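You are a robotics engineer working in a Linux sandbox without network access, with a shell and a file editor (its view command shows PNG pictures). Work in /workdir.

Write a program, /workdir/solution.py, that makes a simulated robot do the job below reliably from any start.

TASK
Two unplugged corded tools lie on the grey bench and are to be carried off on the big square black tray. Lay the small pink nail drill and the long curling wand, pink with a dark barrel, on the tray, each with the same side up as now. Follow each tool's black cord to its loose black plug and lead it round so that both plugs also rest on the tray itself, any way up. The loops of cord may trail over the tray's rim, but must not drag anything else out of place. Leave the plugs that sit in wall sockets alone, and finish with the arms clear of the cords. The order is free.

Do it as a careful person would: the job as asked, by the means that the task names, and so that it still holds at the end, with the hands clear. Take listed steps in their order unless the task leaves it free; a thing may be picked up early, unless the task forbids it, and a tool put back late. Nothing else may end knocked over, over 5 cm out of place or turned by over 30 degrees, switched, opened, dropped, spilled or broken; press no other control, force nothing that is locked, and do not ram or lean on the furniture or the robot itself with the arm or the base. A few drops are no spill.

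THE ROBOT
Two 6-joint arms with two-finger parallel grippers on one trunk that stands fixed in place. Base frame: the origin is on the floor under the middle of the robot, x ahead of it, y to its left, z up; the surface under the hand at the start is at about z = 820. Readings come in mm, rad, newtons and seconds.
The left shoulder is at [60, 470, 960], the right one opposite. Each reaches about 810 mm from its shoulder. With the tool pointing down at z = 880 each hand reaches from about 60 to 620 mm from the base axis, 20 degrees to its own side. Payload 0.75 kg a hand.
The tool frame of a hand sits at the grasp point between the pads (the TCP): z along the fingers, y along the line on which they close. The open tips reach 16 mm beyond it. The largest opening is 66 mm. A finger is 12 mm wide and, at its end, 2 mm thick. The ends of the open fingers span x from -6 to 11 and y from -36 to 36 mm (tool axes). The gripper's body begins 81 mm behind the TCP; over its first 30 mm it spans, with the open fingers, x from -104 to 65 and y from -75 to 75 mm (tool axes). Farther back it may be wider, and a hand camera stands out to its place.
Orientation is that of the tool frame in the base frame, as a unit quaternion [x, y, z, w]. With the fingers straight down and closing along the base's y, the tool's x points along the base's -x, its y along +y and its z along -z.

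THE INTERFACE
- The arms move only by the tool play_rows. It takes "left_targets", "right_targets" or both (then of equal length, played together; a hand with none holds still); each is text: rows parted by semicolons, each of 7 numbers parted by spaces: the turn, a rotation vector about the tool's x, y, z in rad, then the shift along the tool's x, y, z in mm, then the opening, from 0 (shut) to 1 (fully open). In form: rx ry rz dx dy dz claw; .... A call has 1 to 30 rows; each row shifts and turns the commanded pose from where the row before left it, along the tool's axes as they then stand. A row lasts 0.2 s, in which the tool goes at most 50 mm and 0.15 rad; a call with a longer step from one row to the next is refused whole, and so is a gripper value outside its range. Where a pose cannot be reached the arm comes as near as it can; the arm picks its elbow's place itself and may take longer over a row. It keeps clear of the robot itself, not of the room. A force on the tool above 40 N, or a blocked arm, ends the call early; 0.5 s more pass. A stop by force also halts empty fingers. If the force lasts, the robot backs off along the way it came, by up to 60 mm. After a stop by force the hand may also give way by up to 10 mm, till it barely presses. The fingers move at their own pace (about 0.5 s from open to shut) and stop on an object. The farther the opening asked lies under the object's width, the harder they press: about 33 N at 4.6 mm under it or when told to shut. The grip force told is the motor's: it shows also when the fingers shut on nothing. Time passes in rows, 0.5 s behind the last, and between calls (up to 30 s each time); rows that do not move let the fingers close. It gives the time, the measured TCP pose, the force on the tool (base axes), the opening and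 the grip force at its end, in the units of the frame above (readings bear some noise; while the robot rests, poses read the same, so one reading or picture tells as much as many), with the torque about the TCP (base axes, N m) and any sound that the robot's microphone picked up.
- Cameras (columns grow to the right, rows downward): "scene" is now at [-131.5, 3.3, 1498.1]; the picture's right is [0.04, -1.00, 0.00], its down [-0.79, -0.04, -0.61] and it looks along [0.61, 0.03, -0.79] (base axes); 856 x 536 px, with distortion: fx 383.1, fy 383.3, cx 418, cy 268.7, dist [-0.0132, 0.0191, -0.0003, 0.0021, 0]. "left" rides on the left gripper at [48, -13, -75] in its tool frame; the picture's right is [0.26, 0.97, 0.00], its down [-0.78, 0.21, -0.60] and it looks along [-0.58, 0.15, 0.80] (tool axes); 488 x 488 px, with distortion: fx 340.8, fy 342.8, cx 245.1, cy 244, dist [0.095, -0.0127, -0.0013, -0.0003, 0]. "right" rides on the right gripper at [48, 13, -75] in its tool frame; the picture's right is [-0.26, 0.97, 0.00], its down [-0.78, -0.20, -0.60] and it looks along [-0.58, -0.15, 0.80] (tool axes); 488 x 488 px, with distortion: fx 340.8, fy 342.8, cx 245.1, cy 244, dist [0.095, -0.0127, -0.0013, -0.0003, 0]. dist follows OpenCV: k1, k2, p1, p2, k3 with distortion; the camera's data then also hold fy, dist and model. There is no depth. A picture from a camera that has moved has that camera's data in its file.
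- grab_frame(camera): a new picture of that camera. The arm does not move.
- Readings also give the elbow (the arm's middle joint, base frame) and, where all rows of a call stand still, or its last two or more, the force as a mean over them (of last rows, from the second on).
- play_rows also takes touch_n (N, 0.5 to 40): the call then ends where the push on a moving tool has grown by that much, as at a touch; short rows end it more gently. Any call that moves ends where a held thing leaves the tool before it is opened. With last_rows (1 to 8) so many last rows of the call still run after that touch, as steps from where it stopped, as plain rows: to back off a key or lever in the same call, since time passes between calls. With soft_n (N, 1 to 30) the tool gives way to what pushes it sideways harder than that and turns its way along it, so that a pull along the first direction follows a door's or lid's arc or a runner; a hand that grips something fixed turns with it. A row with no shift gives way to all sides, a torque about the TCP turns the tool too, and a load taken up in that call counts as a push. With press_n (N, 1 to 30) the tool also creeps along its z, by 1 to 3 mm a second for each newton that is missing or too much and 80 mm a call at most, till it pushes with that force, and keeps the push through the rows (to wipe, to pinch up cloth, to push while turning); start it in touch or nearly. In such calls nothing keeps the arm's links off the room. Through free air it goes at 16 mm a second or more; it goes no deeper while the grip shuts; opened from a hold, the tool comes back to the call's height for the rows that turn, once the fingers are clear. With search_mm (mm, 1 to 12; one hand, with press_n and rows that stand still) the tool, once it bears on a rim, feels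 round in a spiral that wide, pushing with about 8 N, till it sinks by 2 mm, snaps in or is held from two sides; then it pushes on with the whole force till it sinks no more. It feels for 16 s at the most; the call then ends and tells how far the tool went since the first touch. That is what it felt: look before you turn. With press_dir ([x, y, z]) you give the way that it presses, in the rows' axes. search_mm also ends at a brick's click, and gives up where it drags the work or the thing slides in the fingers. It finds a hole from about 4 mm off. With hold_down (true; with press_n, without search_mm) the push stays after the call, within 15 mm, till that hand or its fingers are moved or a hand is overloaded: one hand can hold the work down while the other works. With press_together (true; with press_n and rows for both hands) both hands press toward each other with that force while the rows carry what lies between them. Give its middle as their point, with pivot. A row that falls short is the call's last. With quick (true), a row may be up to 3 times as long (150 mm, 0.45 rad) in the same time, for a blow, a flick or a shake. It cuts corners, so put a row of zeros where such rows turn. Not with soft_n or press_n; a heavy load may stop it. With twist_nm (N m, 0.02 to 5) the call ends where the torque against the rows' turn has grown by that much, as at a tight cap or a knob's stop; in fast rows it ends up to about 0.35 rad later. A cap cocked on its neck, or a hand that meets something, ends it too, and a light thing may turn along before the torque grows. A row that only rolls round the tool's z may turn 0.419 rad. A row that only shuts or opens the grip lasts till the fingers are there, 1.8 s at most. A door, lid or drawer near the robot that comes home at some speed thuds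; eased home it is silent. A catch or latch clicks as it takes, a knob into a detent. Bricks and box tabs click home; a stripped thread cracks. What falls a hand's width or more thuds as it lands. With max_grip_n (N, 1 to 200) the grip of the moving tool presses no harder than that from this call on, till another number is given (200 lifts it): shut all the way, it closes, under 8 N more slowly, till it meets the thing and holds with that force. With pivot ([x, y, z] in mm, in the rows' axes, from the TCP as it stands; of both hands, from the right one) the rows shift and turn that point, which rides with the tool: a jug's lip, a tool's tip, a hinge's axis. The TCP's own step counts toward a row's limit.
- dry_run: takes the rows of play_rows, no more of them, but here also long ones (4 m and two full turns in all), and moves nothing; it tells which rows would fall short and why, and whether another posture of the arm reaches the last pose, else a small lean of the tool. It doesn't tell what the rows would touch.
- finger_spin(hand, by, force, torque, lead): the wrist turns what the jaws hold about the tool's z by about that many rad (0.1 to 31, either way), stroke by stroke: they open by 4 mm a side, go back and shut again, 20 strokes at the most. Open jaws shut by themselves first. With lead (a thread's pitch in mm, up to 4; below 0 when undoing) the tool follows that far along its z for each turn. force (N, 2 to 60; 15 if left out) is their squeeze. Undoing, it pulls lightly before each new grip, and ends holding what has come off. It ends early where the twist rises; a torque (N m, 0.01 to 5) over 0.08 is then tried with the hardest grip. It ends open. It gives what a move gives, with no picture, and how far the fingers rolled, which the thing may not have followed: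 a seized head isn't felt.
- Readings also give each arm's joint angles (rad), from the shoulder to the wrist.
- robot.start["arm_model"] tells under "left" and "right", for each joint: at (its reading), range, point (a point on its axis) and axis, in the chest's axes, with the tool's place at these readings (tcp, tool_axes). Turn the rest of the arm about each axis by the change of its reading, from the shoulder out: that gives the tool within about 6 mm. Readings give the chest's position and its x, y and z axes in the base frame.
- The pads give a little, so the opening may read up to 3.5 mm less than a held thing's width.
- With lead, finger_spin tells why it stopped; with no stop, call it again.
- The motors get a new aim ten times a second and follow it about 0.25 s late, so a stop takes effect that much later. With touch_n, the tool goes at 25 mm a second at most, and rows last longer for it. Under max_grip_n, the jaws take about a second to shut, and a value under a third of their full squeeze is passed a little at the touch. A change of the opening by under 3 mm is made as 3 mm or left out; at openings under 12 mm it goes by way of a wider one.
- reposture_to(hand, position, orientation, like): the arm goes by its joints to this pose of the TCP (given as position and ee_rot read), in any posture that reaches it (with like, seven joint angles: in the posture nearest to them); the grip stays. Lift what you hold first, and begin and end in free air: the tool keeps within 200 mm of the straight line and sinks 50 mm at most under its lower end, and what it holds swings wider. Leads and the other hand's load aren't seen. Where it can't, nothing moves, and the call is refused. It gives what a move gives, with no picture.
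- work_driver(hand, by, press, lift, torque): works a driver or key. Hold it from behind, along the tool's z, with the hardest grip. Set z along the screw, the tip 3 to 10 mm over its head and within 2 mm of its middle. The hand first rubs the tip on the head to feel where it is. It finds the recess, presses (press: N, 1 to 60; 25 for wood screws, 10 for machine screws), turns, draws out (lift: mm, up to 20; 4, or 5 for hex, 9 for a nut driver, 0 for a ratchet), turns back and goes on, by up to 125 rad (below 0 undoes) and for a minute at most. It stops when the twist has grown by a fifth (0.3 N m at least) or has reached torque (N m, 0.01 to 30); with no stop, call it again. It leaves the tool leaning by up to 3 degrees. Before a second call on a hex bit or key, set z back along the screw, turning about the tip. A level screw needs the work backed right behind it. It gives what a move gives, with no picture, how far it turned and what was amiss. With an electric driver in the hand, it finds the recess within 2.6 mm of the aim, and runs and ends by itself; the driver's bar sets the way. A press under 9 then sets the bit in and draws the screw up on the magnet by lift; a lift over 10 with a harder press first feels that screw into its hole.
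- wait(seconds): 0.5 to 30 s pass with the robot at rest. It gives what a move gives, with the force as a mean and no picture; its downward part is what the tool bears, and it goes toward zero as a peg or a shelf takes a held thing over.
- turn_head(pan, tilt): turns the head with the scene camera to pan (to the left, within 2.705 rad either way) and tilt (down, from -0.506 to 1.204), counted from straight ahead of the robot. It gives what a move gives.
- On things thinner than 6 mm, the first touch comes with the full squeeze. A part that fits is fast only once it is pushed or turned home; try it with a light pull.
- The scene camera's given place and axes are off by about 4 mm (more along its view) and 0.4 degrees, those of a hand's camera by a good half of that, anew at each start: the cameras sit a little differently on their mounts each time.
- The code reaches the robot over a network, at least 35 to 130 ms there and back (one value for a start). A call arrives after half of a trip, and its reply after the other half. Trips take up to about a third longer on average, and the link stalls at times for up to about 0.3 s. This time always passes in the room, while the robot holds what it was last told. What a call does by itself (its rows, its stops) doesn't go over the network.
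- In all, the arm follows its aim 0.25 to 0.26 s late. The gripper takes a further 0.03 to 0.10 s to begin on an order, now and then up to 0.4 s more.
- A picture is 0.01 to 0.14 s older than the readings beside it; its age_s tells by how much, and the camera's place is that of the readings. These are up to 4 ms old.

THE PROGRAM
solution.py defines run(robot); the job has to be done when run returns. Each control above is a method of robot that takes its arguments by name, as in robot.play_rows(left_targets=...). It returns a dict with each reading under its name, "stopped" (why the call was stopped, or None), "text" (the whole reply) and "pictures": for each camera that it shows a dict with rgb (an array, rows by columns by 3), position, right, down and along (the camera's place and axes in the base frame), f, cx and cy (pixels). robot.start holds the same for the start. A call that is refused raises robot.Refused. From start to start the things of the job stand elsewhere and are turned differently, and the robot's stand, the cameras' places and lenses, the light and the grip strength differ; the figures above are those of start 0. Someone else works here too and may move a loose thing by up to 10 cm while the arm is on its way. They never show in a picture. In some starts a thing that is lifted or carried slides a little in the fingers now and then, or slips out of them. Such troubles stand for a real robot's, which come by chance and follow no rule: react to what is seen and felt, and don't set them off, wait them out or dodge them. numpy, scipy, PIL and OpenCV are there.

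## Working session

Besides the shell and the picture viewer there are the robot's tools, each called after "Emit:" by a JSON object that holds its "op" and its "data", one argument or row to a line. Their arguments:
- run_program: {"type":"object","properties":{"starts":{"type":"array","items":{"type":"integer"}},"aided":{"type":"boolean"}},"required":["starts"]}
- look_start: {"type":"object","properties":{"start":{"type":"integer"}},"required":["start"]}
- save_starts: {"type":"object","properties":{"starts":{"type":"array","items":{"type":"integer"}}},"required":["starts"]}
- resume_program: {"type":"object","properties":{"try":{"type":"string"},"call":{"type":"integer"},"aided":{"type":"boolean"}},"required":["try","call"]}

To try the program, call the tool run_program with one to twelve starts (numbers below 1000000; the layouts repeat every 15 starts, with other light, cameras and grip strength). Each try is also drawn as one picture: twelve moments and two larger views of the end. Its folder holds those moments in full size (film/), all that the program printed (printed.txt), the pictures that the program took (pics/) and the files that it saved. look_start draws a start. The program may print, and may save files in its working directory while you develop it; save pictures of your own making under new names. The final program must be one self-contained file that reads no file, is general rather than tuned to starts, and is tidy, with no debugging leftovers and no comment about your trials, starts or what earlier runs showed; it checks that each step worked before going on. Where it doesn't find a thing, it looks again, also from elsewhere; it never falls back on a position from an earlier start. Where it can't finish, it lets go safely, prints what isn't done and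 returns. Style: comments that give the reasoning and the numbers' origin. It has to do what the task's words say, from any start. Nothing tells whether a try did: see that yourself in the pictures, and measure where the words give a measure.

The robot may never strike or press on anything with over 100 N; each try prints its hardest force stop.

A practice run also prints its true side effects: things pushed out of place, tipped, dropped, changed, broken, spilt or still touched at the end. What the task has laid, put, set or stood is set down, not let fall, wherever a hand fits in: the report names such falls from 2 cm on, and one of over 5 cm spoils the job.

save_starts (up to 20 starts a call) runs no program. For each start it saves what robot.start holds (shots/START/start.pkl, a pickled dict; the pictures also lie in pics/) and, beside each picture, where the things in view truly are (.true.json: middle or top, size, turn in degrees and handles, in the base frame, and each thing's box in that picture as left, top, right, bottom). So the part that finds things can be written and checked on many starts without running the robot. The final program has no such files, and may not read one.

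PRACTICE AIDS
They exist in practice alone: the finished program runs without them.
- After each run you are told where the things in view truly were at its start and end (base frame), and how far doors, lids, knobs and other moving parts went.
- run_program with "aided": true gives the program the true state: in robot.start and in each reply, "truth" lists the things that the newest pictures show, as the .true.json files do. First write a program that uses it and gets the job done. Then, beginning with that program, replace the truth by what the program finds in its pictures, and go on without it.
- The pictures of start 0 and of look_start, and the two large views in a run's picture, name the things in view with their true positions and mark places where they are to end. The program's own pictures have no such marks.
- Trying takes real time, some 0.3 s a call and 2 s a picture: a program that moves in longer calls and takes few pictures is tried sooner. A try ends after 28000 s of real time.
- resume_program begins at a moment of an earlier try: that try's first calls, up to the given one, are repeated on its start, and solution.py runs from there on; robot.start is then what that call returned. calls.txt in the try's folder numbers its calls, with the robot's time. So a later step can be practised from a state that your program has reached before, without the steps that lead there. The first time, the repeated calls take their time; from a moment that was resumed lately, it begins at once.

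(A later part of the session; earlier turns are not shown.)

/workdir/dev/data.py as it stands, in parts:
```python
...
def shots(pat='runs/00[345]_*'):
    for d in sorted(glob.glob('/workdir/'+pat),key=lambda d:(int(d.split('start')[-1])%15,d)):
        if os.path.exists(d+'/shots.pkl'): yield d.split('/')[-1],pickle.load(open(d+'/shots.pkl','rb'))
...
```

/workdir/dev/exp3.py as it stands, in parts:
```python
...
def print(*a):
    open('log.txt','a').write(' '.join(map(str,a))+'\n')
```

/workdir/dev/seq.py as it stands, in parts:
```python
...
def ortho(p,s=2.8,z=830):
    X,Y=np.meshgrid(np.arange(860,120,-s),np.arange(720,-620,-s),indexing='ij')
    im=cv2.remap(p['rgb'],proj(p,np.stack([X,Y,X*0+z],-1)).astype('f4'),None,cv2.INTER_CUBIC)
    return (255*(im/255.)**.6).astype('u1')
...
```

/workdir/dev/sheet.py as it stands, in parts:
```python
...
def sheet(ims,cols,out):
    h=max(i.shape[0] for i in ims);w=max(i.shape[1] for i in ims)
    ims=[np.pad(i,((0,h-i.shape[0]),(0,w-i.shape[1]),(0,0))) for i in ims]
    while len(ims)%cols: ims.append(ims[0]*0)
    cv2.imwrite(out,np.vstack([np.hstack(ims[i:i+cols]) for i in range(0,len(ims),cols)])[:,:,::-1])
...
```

```bash
cd /workdir && cat dev/base0.py dev/exp3.py dev/data.py dev/t1.py dev/seq.py dev/sheet.py
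```

```text
import numpy as np, time, pickle, cv2
from scipy.spatial.transform import Rotation as Rot
DOWN=np.diag([-1.,1.,-1.])
def rz(a): return Rot.from_rotvec([0,0,a]).as_matrix()
def wrap(a): return (a+np.pi)%(2*np.pi)-np.pi
def unit(v): return np.asarray(v,float)/np.linalg.norm(v)
def tool_rot(yaw,lean=(0,0)):
    # lean: horizontal vector, direction in which the fingers point, length = angle
    return Rot.from_rotvec([lean[1],-lean[0],0]).as_matrix()@rz(yaw)@DOWN
def yaw_lean(R):
    z=R[:,2];h=np.hypot(z[0],z[1])
    lean=z[:2]/max(h,1e-9)*np.arctan2(h,-z[2])
    F=Rot.from_rotvec([-lean[1],lean[0],0]).as_matrix()@R@DOWN
    return np.arctan2(F[1,0],F[0,0]),lean
class Arm:
    def __init__(s,robot,side):
        s.robot,s.side=robot,side
        s.note(robot.start); s.p,s.R=s.mp.copy(),s.mR.copy(); s.claw=1.
        s.sh=np.array([60,470 if side=='left' else -470,960.])
    def note(s,r):
        s.r=r;s.mp=np.array(r[s.side+'_position']);s.mR=Rot.from_quat(r[s.side+'_ee_rot']).as_matrix()
        s.F=np.array(r[s.side+'_force']);s.w=r[s.side+'_grip_width'];s.q=np.array(r[s.side+'_joint angles'])
        return r
    def heading(s,p): return np.arctan2(p[1]-s.sh[1],p[0]-s.sh[0])
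    def rows(s,p,R,step=40,turn=.14):
        y0,l0=yaw_lean(s.R);y1,l1=yaw_lean(R)
        y0=s.heading(s.p)+wrap(y0-s.heading(s.p));y1=s.heading(p)+wrap(y1-s.heading(p))
        n=int(max(1,np.ceil(np.linalg.norm(p-s.p)/step),np.ceil((abs(y1-y0)+np.linalg.norm(l1-l0))/turn)))
        out=[];p0=s.p.copy()
        for k in range(1,n+1):
            t=k/n;pk=p0+t*(p-p0);Rk=tool_rot(y0+t*(y1-y0),l0+t*(l1-l0))
            out.append(' '.join('%.5f'%v for v in [*Rot.from_matrix(s.R.T@Rk).as_rotvec(),*(s.R.T@(pk-s.p)),s.claw]))
            s.p,s.R=pk,Rk
        return out
    def play(s,rows,**k):
        for i in range(0,len(rows),30):
            r=s.note(s.robot.play_rows(**{s.side+'_targets':';'.join(rows[i:i+30])},**k))
            if r['stopped']:
                print('STOP',s.side,r['stopped']); s.p,s.R=s.mp.copy(),s.mR.copy(); break
        return r
    def move(s,p,R=None,step=40,**k):
        return s.play(s.rows(np.array(p,float),s.R if R is None else R,step),**k)
    def grip(s,c,**k):
        s.claw=c; return s.play(['0 0 0 0 0 0 %.3f'%c]*2,**k)
    def log(s,n):
        print(n,s.side,'t',s.r['time_s'],'cmd',s.p.round(1),'err',(s.mp-s.p).round(1),'rot',np.degrees(Rot.from_matrix(s.mR@s.R.T).as_rotvec()).round(1),'F',s.F,'w',s.w,'q',s.q.round(2))
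    def lean_for(s,p,reach=550):
        d=unit(np.r_[(p-s.sh)[:2]])
        for a in np.radians(np.arange(0,60,2.5)):
            if np.linalg.norm(p-200*tool_rot(0,d*a)[:,2]-s.sh)<reach: break
        return d*a
SHOTS=[]
def shot(robot,cam,tag,arm=None):
    r=robot.grab_frame(camera=cam)
    SHOTS.append(dict(tag=tag,cam=cam,pic=r['pictures'][cam],truth=r.get('truth'),arm=None if arm is None else (arm.mp,arm.mR,arm.q,arm.w)))
    pickle.dump(SHOTS,open('shots.pkl','wb'))
    return r
def things(r):
    t=r['truth']
    if isinstance(t,dict): t=t['things']
    return {x['name']:x for x in t}
def dirv(a): return np.array([np.cos(a),np.sin(a),0.])
def posture(arm,p,R):
    w=p-200*R[:,2]-arm.sh;d=np.linalg.norm(w)
    if d>600: return d,0,0,0
    h=np.arctan2(w[1],w[0]);el=np.arcsin(w[2]/d)-np.arccos((d*d+300**2-306**2)/(2*d*300))
    f=dirv(h)*np.cos(el)+[0,0,np.sin(el)];side=dirv(h+np.pi/2)
    ax=np.cross(f,R[:,2]);bend=np.arctan2(np.linalg.norm(ax),f@R[:,2]);ax=unit(ax)
    return d,np.arctan2(np.cross(side,ax)@f,side@ax),bend,np.arctan2(np.cross(ax,R[:,1])@R[:,2],ax@R[:,1])
def strain(arm,p,R):
    d,a,b,c=posture(arm,p,R)
    if d>572 or d<230 or abs(a)>1.3 or not .35<b<2.1 or abs(c)>2.8: return 1e6
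    return max(0,d-540)/30+.1*c*c
def pose_of(T,n):
    t=T[n];c=np.array(t['centre']);y=np.radians(t['yaw'])
    if n=='nail drill': return c,y
    return c,y-np.pi/2
GR={'nail drill':(-20,841),'curling wand':(-42,847)}
def plan_tool(arm,n,c,y,goals):
    best=(1e9,)
    off,z=GR[n]
    g=np.r_[(c+off*dirv(y))[:2],z]
    for gc,gy,cost in goals:
        p=np.r_[(gc+off*dirv(gy))[:2],z+3]
        for flip in(0,np.pi):
            for pitch in np.radians(np.arange(-30,31,7.5)):
                R0=tool_rot(y+flip,pitch*dirv(y)[:2])
                s0=strain(arm,g,R0)+strain(arm,g-80*R0[:,2],R0)
                for roll in np.radians([-15,-10,-5,0,5,10,15]):
                    R1=Rot.from_rotvec(roll*dirv(gy)).as_matrix()@rz(gy-y)@R0
                    turn=arm.heading(p)+wrap(gy+flip-arm.heading(p))-arm.heading(g)-wrap(y+flip-arm.heading(g))
                    s=s0+strain(arm,p,R1)+strain(arm,p+[0,0,50],R1)+cost+2*abs(pitch)+6*abs(roll)+abs(turn)
                    if s<best[0]: best=(s,g,R0,p,R1,gc,gy,np.degrees([pitch,roll,turn]))
    print(n,best[0],best[5:])
    return best[1:7]
def run(robot):
    L,R=Arm(robot,'left'),Arm(robot,'right')
    robot.turn_head(pan=0,tilt=0.88)
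    def park(a):
        a.move(np.r_[(a.p-100*a.R[:,2])[:2]-20*dirv(a.heading(a.p))[:2],max(a.p[2],960)]) if a.p[2]<1000 else 0
        a.move([320,a.sh[1],1120],DOWN)
    park(L);park(R)
    T=things(shot(robot,'scene','park'))
    def transfer(a,n,g,R0,p,R1,lift):
        h=g-80*R0[:,2]
        a.move(h+[0,0,40],R0);a.move(h,R0);shot(robot,a.side,'hover '+n,a)
        a.move(g-35*R0[:,2],R0,step=20);e=a.mp-a.p;shot(robot,a.side,'close '+n,a)
        a.move(g-e,R0,step=15);a.log('at')
        a.grip(0);a.log('grip')
        a.move(g+[0,0,lift],R0,step=20);a.log('lift');shot(robot,a.side,'held '+n,a)
        a.move(p+[0,0,lift],R1,step=25);a.move(p+[0,0,25],R1,step=20);e=a.mp-a.p;shot(robot,a.side,'over '+n,a);shot(robot,'scene','over '+n,a)
        a.move(p-e,R1,step=10);a.log('down')
        a.grip(.85);a.move(p-80*R1[:,2],R1,step=20);a.grip(1);shot(robot,a.side,'left '+n,a)
        park(a);T.update(things(shot(robot,'scene','after '+n)));print(T[n])
    tc=np.array(T['serving tray']['centre']);ty=np.radians((T['serving tray']['yaw']+45)%90-45)
    W=plan_tool(R,'curling wand',*pose_of(T,'curling wand'),[(tc,ty+np.pi/4,0),(tc,ty+3*np.pi/4,0)])
    wy=W[5];v=dirv(wy+np.pi/2);v=v*np.sign(v[1])
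    def plug(a,n,spot,out,lift):
        c,y=pose_of(T,n);g=np.r_[c[:2],852];p=np.r_[spot[:2],855]
        best=(1e9,)
        for flip in(0,np.pi):
            R0=tool_rot(y+flip,a.lean_for(g+[0,0,lift],565))
            for turn in np.radians(np.arange(-150,151,15)):
                R1=tool_rot(y+flip+turn,a.lean_for(p+[0,0,lift],565))
                t=a.heading(p)+wrap(y+flip+turn-a.heading(p))-a.heading(g)-wrap(y+flip-a.heading(g))
                s=strain(a,g,R0)+strain(a,p,R1)+.5*abs(t)+.4*wrap(y+turn-ty-out)**2
                if s<best[0]: best=(s,R0,R1,t)
        print(n,best[0],np.degrees(best[3]))
        transfer(a,n,g,best[1],p,best[2],lift)
    plug(L,'nail drill plug',tc+135*v,np.pi/2,250)
    transfer(R,'curling wand',*W[:4],75)
    n='nail drill'
    goals=[(tc+70*v-12*dirv(y),y,0) for y in(wy,wy+np.pi)]
    transfer(L,n,*plan_tool(L,n,*pose_of(T,n),goals)[:4],90)
    plug(R,'curling wand plug',tc-100*v,-np.pi/2,120)
    pickle.dump(things(robot.start),open('t0.pkl','wb'))
def print(*a):
    open('log.txt','a').write(' '.join(map(str,a))+'\n')
import pickle,glob,numpy as np,os,sys,types
def load_sol():
    src=''.join(open(f).read()+'\n\n' for f in sorted(glob.glob('/workdir/dev/parts/*.py')))
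    open('/workdir/dev/sol.py','w').write(src.rstrip()+'\n')
    import sol; return sol
def shots(pat='runs/00[345]_*'):
    for d in sorted(glob.glob('/workdir/'+pat),key=lambda d:(int(d.split('start')[-1])%15,d)):
        if os.path.exists(d+'/shots.pkl'): yield d.split('/')[-1],pickle.load(open(d+'/shots.pkl','rb'))
def tr(s): return {t['name']:t for t in s['truth']}
from data import *
import time
m=load_sol()
B=m.GRID[110:330:4,130:670:4].reshape(-1,3)+820*m.UP
for d,S in shots('runs/00[45]_*'):
  sc=[s for s in S if s['cam']=='scene' and not s['tag'].startswith('over')]
  for s in (sc[0],sc[-1]):
    T=tr(s);t=time.time();m.LOG.clear()
    v=m.View(s['pic'],B);tray=m.find_tray(v)
    w=m.find_tool(v,m.WAND,tray,v.pink)
    dr=m.find_tool(v,m.DRILL,tray,v.pink*(1-v.mask([w.place(m.WAND.body)])))
    def e(p,c,y,per=360): return '%5.1f %5.1f %5.1f |'%(*(p[0]-c)[:2],(np.degrees(p[1])-y+per/2)%per-per/2)
    te=tray.position-T['serving tray']['centre']
    print(d[4:].ljust(8),m.find_front_edge(v),e((tray.position,tray.yaw),T['serving tray']['centre'],T['serving tray']['yaw'],90),e((w.place([80,0,0])-te,w.yaw),T['curling wand']['centre'],T['curling wand']['yaw']-90),e((dr.place([8.5,0,0])-te,dr.yaw),T['nail drill']['centre'],T['nail drill']['yaw']) if dr else None,[l[9:] for l in m.LOG],round(time.time()-t,1))
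import pickle,cv2,numpy as np,sys
from sheet import sheet
def proj(p,P):
    R=np.c_[p['right'],p['down'],p['along']]
    q=(P-p['position'])@R
    x,y=q[...,0]/q[...,2],q[...,1]/q[...,2]
    k1,k2,p1,p2,k3=p['dist'];r2=x*x+y*y;g=1+k1*r2+k2*r2*r2
    return np.stack([p['f']*(x*g+2*p1*x*y+p2*(r2+2*x*x))+p['cx'],p['fy']*(y*g+p1*(r2+2*y*y)+2*p2*x*y)+p['cy']],-1)
def ortho(p,s=2.8,z=830):
    X,Y=np.meshgrid(np.arange(860,120,-s),np.arange(720,-620,-s),indexing='ij')
    im=cv2.remap(p['rgb'],proj(p,np.stack([X,Y,X*0+z],-1)).astype('f4'),None,cv2.INTER_CUBIC)
    return (255*(im/255.)**.6).astype('u1')
if __name__=='__main__':
    ims=[]
    for d in sys.argv[1:]:
        S=pickle.load(open(d+'/shots.pkl','rb'))
        ims.append([ortho(s['pic']) for s in S if s['cam']=='scene' and not s['tag'].startswith('over')][:5])
    sheet([ims[j][i] for i in range(5) for j in range(len(ims))],len(ims),'view/o.png')
import pickle,cv2,numpy as np,sys
def sheet(ims,cols,out):
    h=max(i.shape[0] for i in ims);w=max(i.shape[1] for i in ims)
    ims=[np.pad(i,((0,h-i.shape[0]),(0,w-i.shape[1]),(0,0))) for i in ims]
    while len(ims)%cols: ims.append(ims[0]*0)
    cv2.imwrite(out,np.vstack([np.hstack(ims[i:i+cols]) for i in range(0,len(ims),cols)])[:,:,::-1])
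if __name__=='__main__':
    S=pickle.load(open(sys.argv[1],'rb'))
    for side in('left','right'):
        sheet([s['pic']['rgb'] for s in S if s['cam']==side],4,f'view/{side}.png')
    sheet([cv2.resize(s['pic']['rgb'],None,fx=2,fy=2,interpolation=cv2.INTER_CUBIC) for s in S if s['cam']=='scene'][:1],1,'view/scene.png')
```

```bash
cd /workdir/dev && cat > lay.py <<'E'
from data import *
from seq import ortho
from sheet import sheet
import cv2
ims=[];seen=set()
for d,S in shots():
    k=int(d.split('start')[-1])%15
    if k in seen: continue
    seen.add(k)
    s=[s for s in S if s['cam']=='scene'][0]
    im=ortho(s['pic'],2.2).copy();cv2.putText(im,str(k),(5,25),0,.9,(255,0,0),2);ims.append(im)
sheet(ims[:9],3,'../view/a.png');sheet(ims[9:],3,'../view/b.png')
E
python3 lay.py
```

```text
(no output)
```

View /workdir/view/a.png

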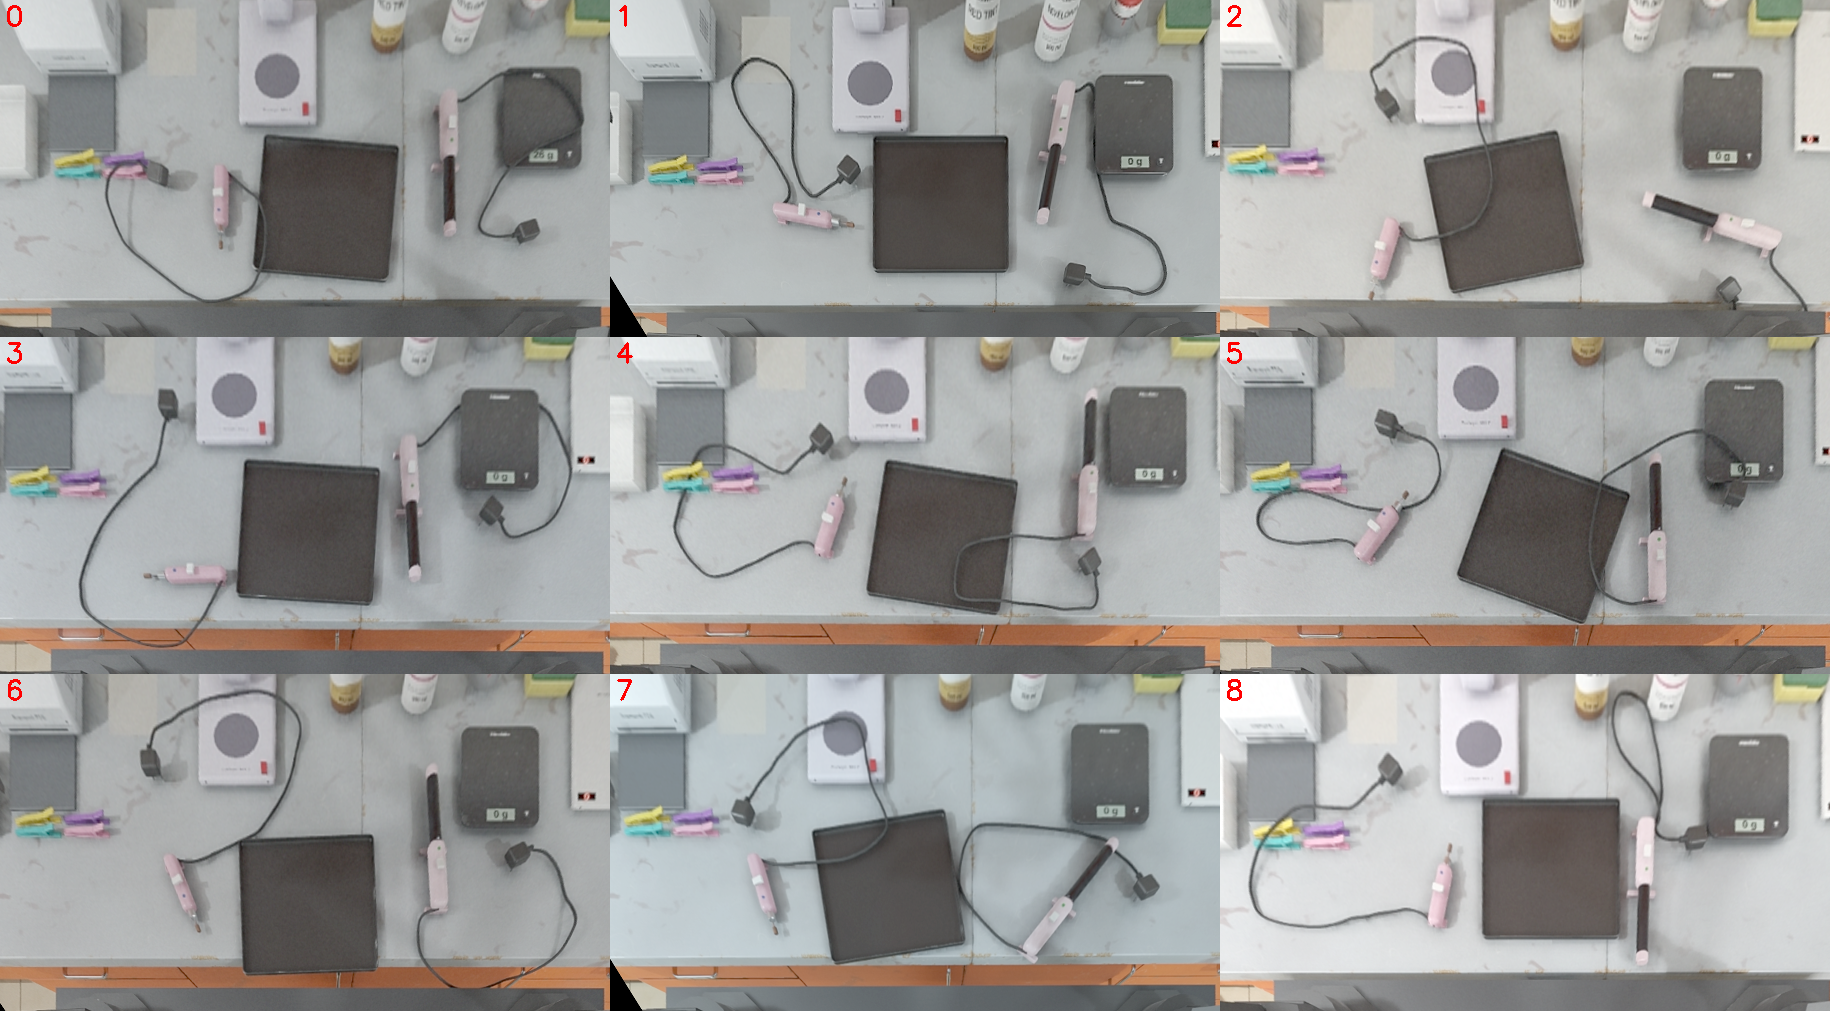

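View /workdir/view/b.png

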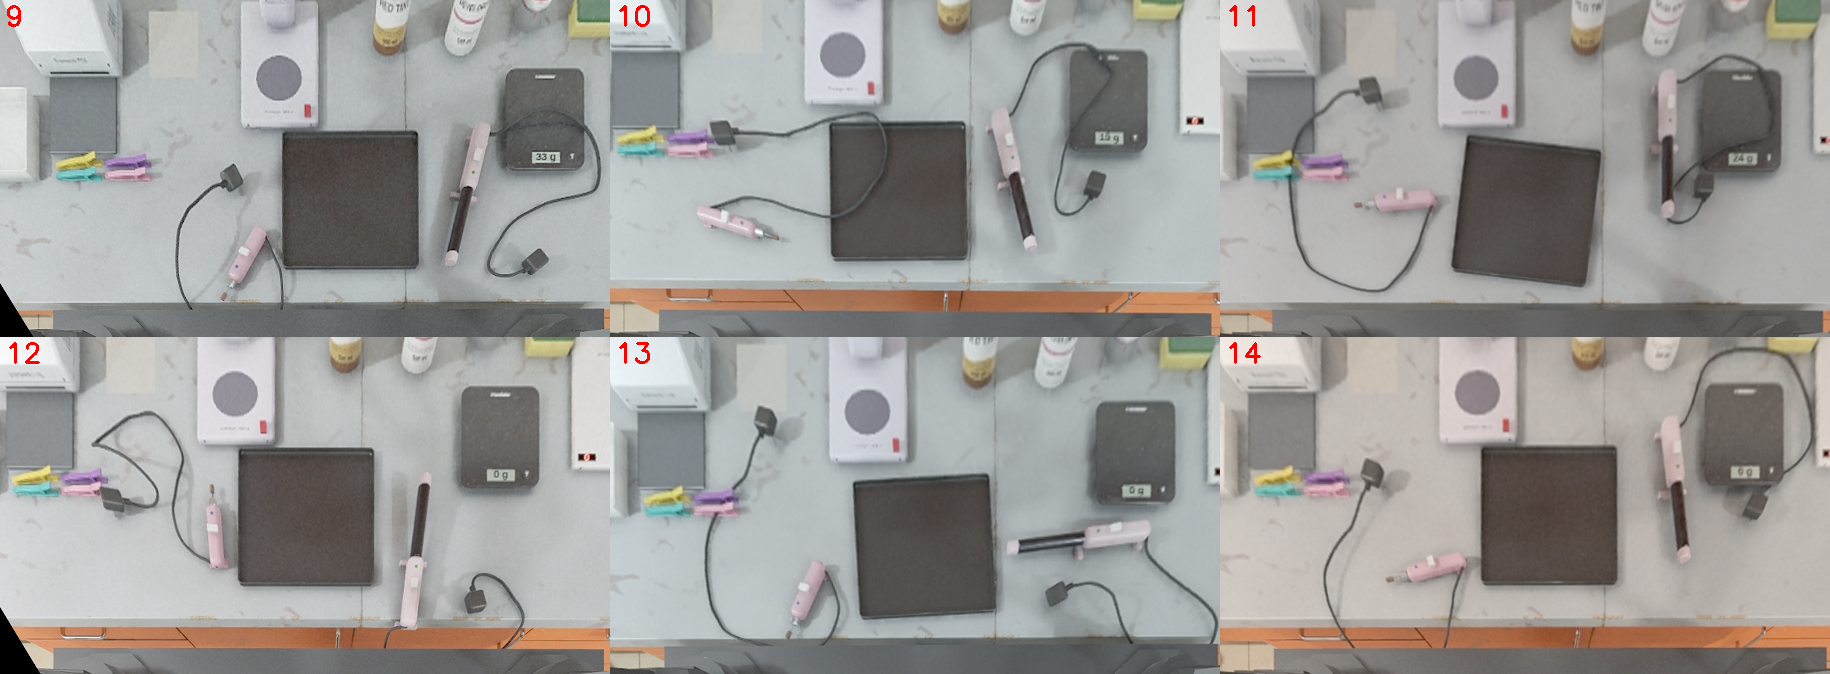

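```bash
cd /workdir/dev && cat > z.py <<'E'
from data import *
from seq import ortho
from sheet import sheet
import cv2
ims=[]
for d,S in shots('runs/00[45]_*'):
    s=[s for s in S if s['cam']=='scene'][-1]
    if d[-7:]=='_start0': print([t for t in s['truth'] if 'cord' in t['name'] or 'plug' in t['name']], [t['name'] for t in s['truth']])
    if int(d.split('start')[-1]) in (0,1,2,5,6,7,8,11,12):
        im=ortho(s['pic'],1.3)[150:,270:830].copy();cv2.putText(im,d,(5,25),0,.7,(255,0,0),2);ims.append(im)
sheet(ims[:9],3,'../view/a.png')
E
python3 z.py
```

```text
[{'name': 'curling wand plug', 'centre': [296.0, -111.0, 845.0], 'size': [36.0, 40.0, 43.0], 'yaw': 178.0, 'tilt': 0, 'foot_top_z': [824.0, 867.0]}, {'name': 'nail drill plug', 'centre': [424.0, 94.0, 843.0], 'size': [36.0, 40.0, 43.0], 'yaw': -168.0, 'tilt': 32, 'foot_top_z': [814.0, 871.0]}, {'name': 'curling wand cord', 'centre': [445.0, -211.0, 835.0], 'corners': [[323.0, -42.0, 842.0], [383.0, -332.0, 823.0], [492.0, -349.0, 830.0], [570.0, -126.0, 849.0]], 'top_z': 857.0}] ['nail drill', 'serving tray', 'curling wand', 'curling wand plug', 'nail drill plug', 'sectioning clip lever', 'sectioning clip', 'sectioning clip lever', 'colour scale tare button', 'sectioning clip lever', 'sectioning clip', 'sectioning clip', 'sectioning clip lever', 'sectioning clip', 'colour scale', 'curling wand cord']
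```

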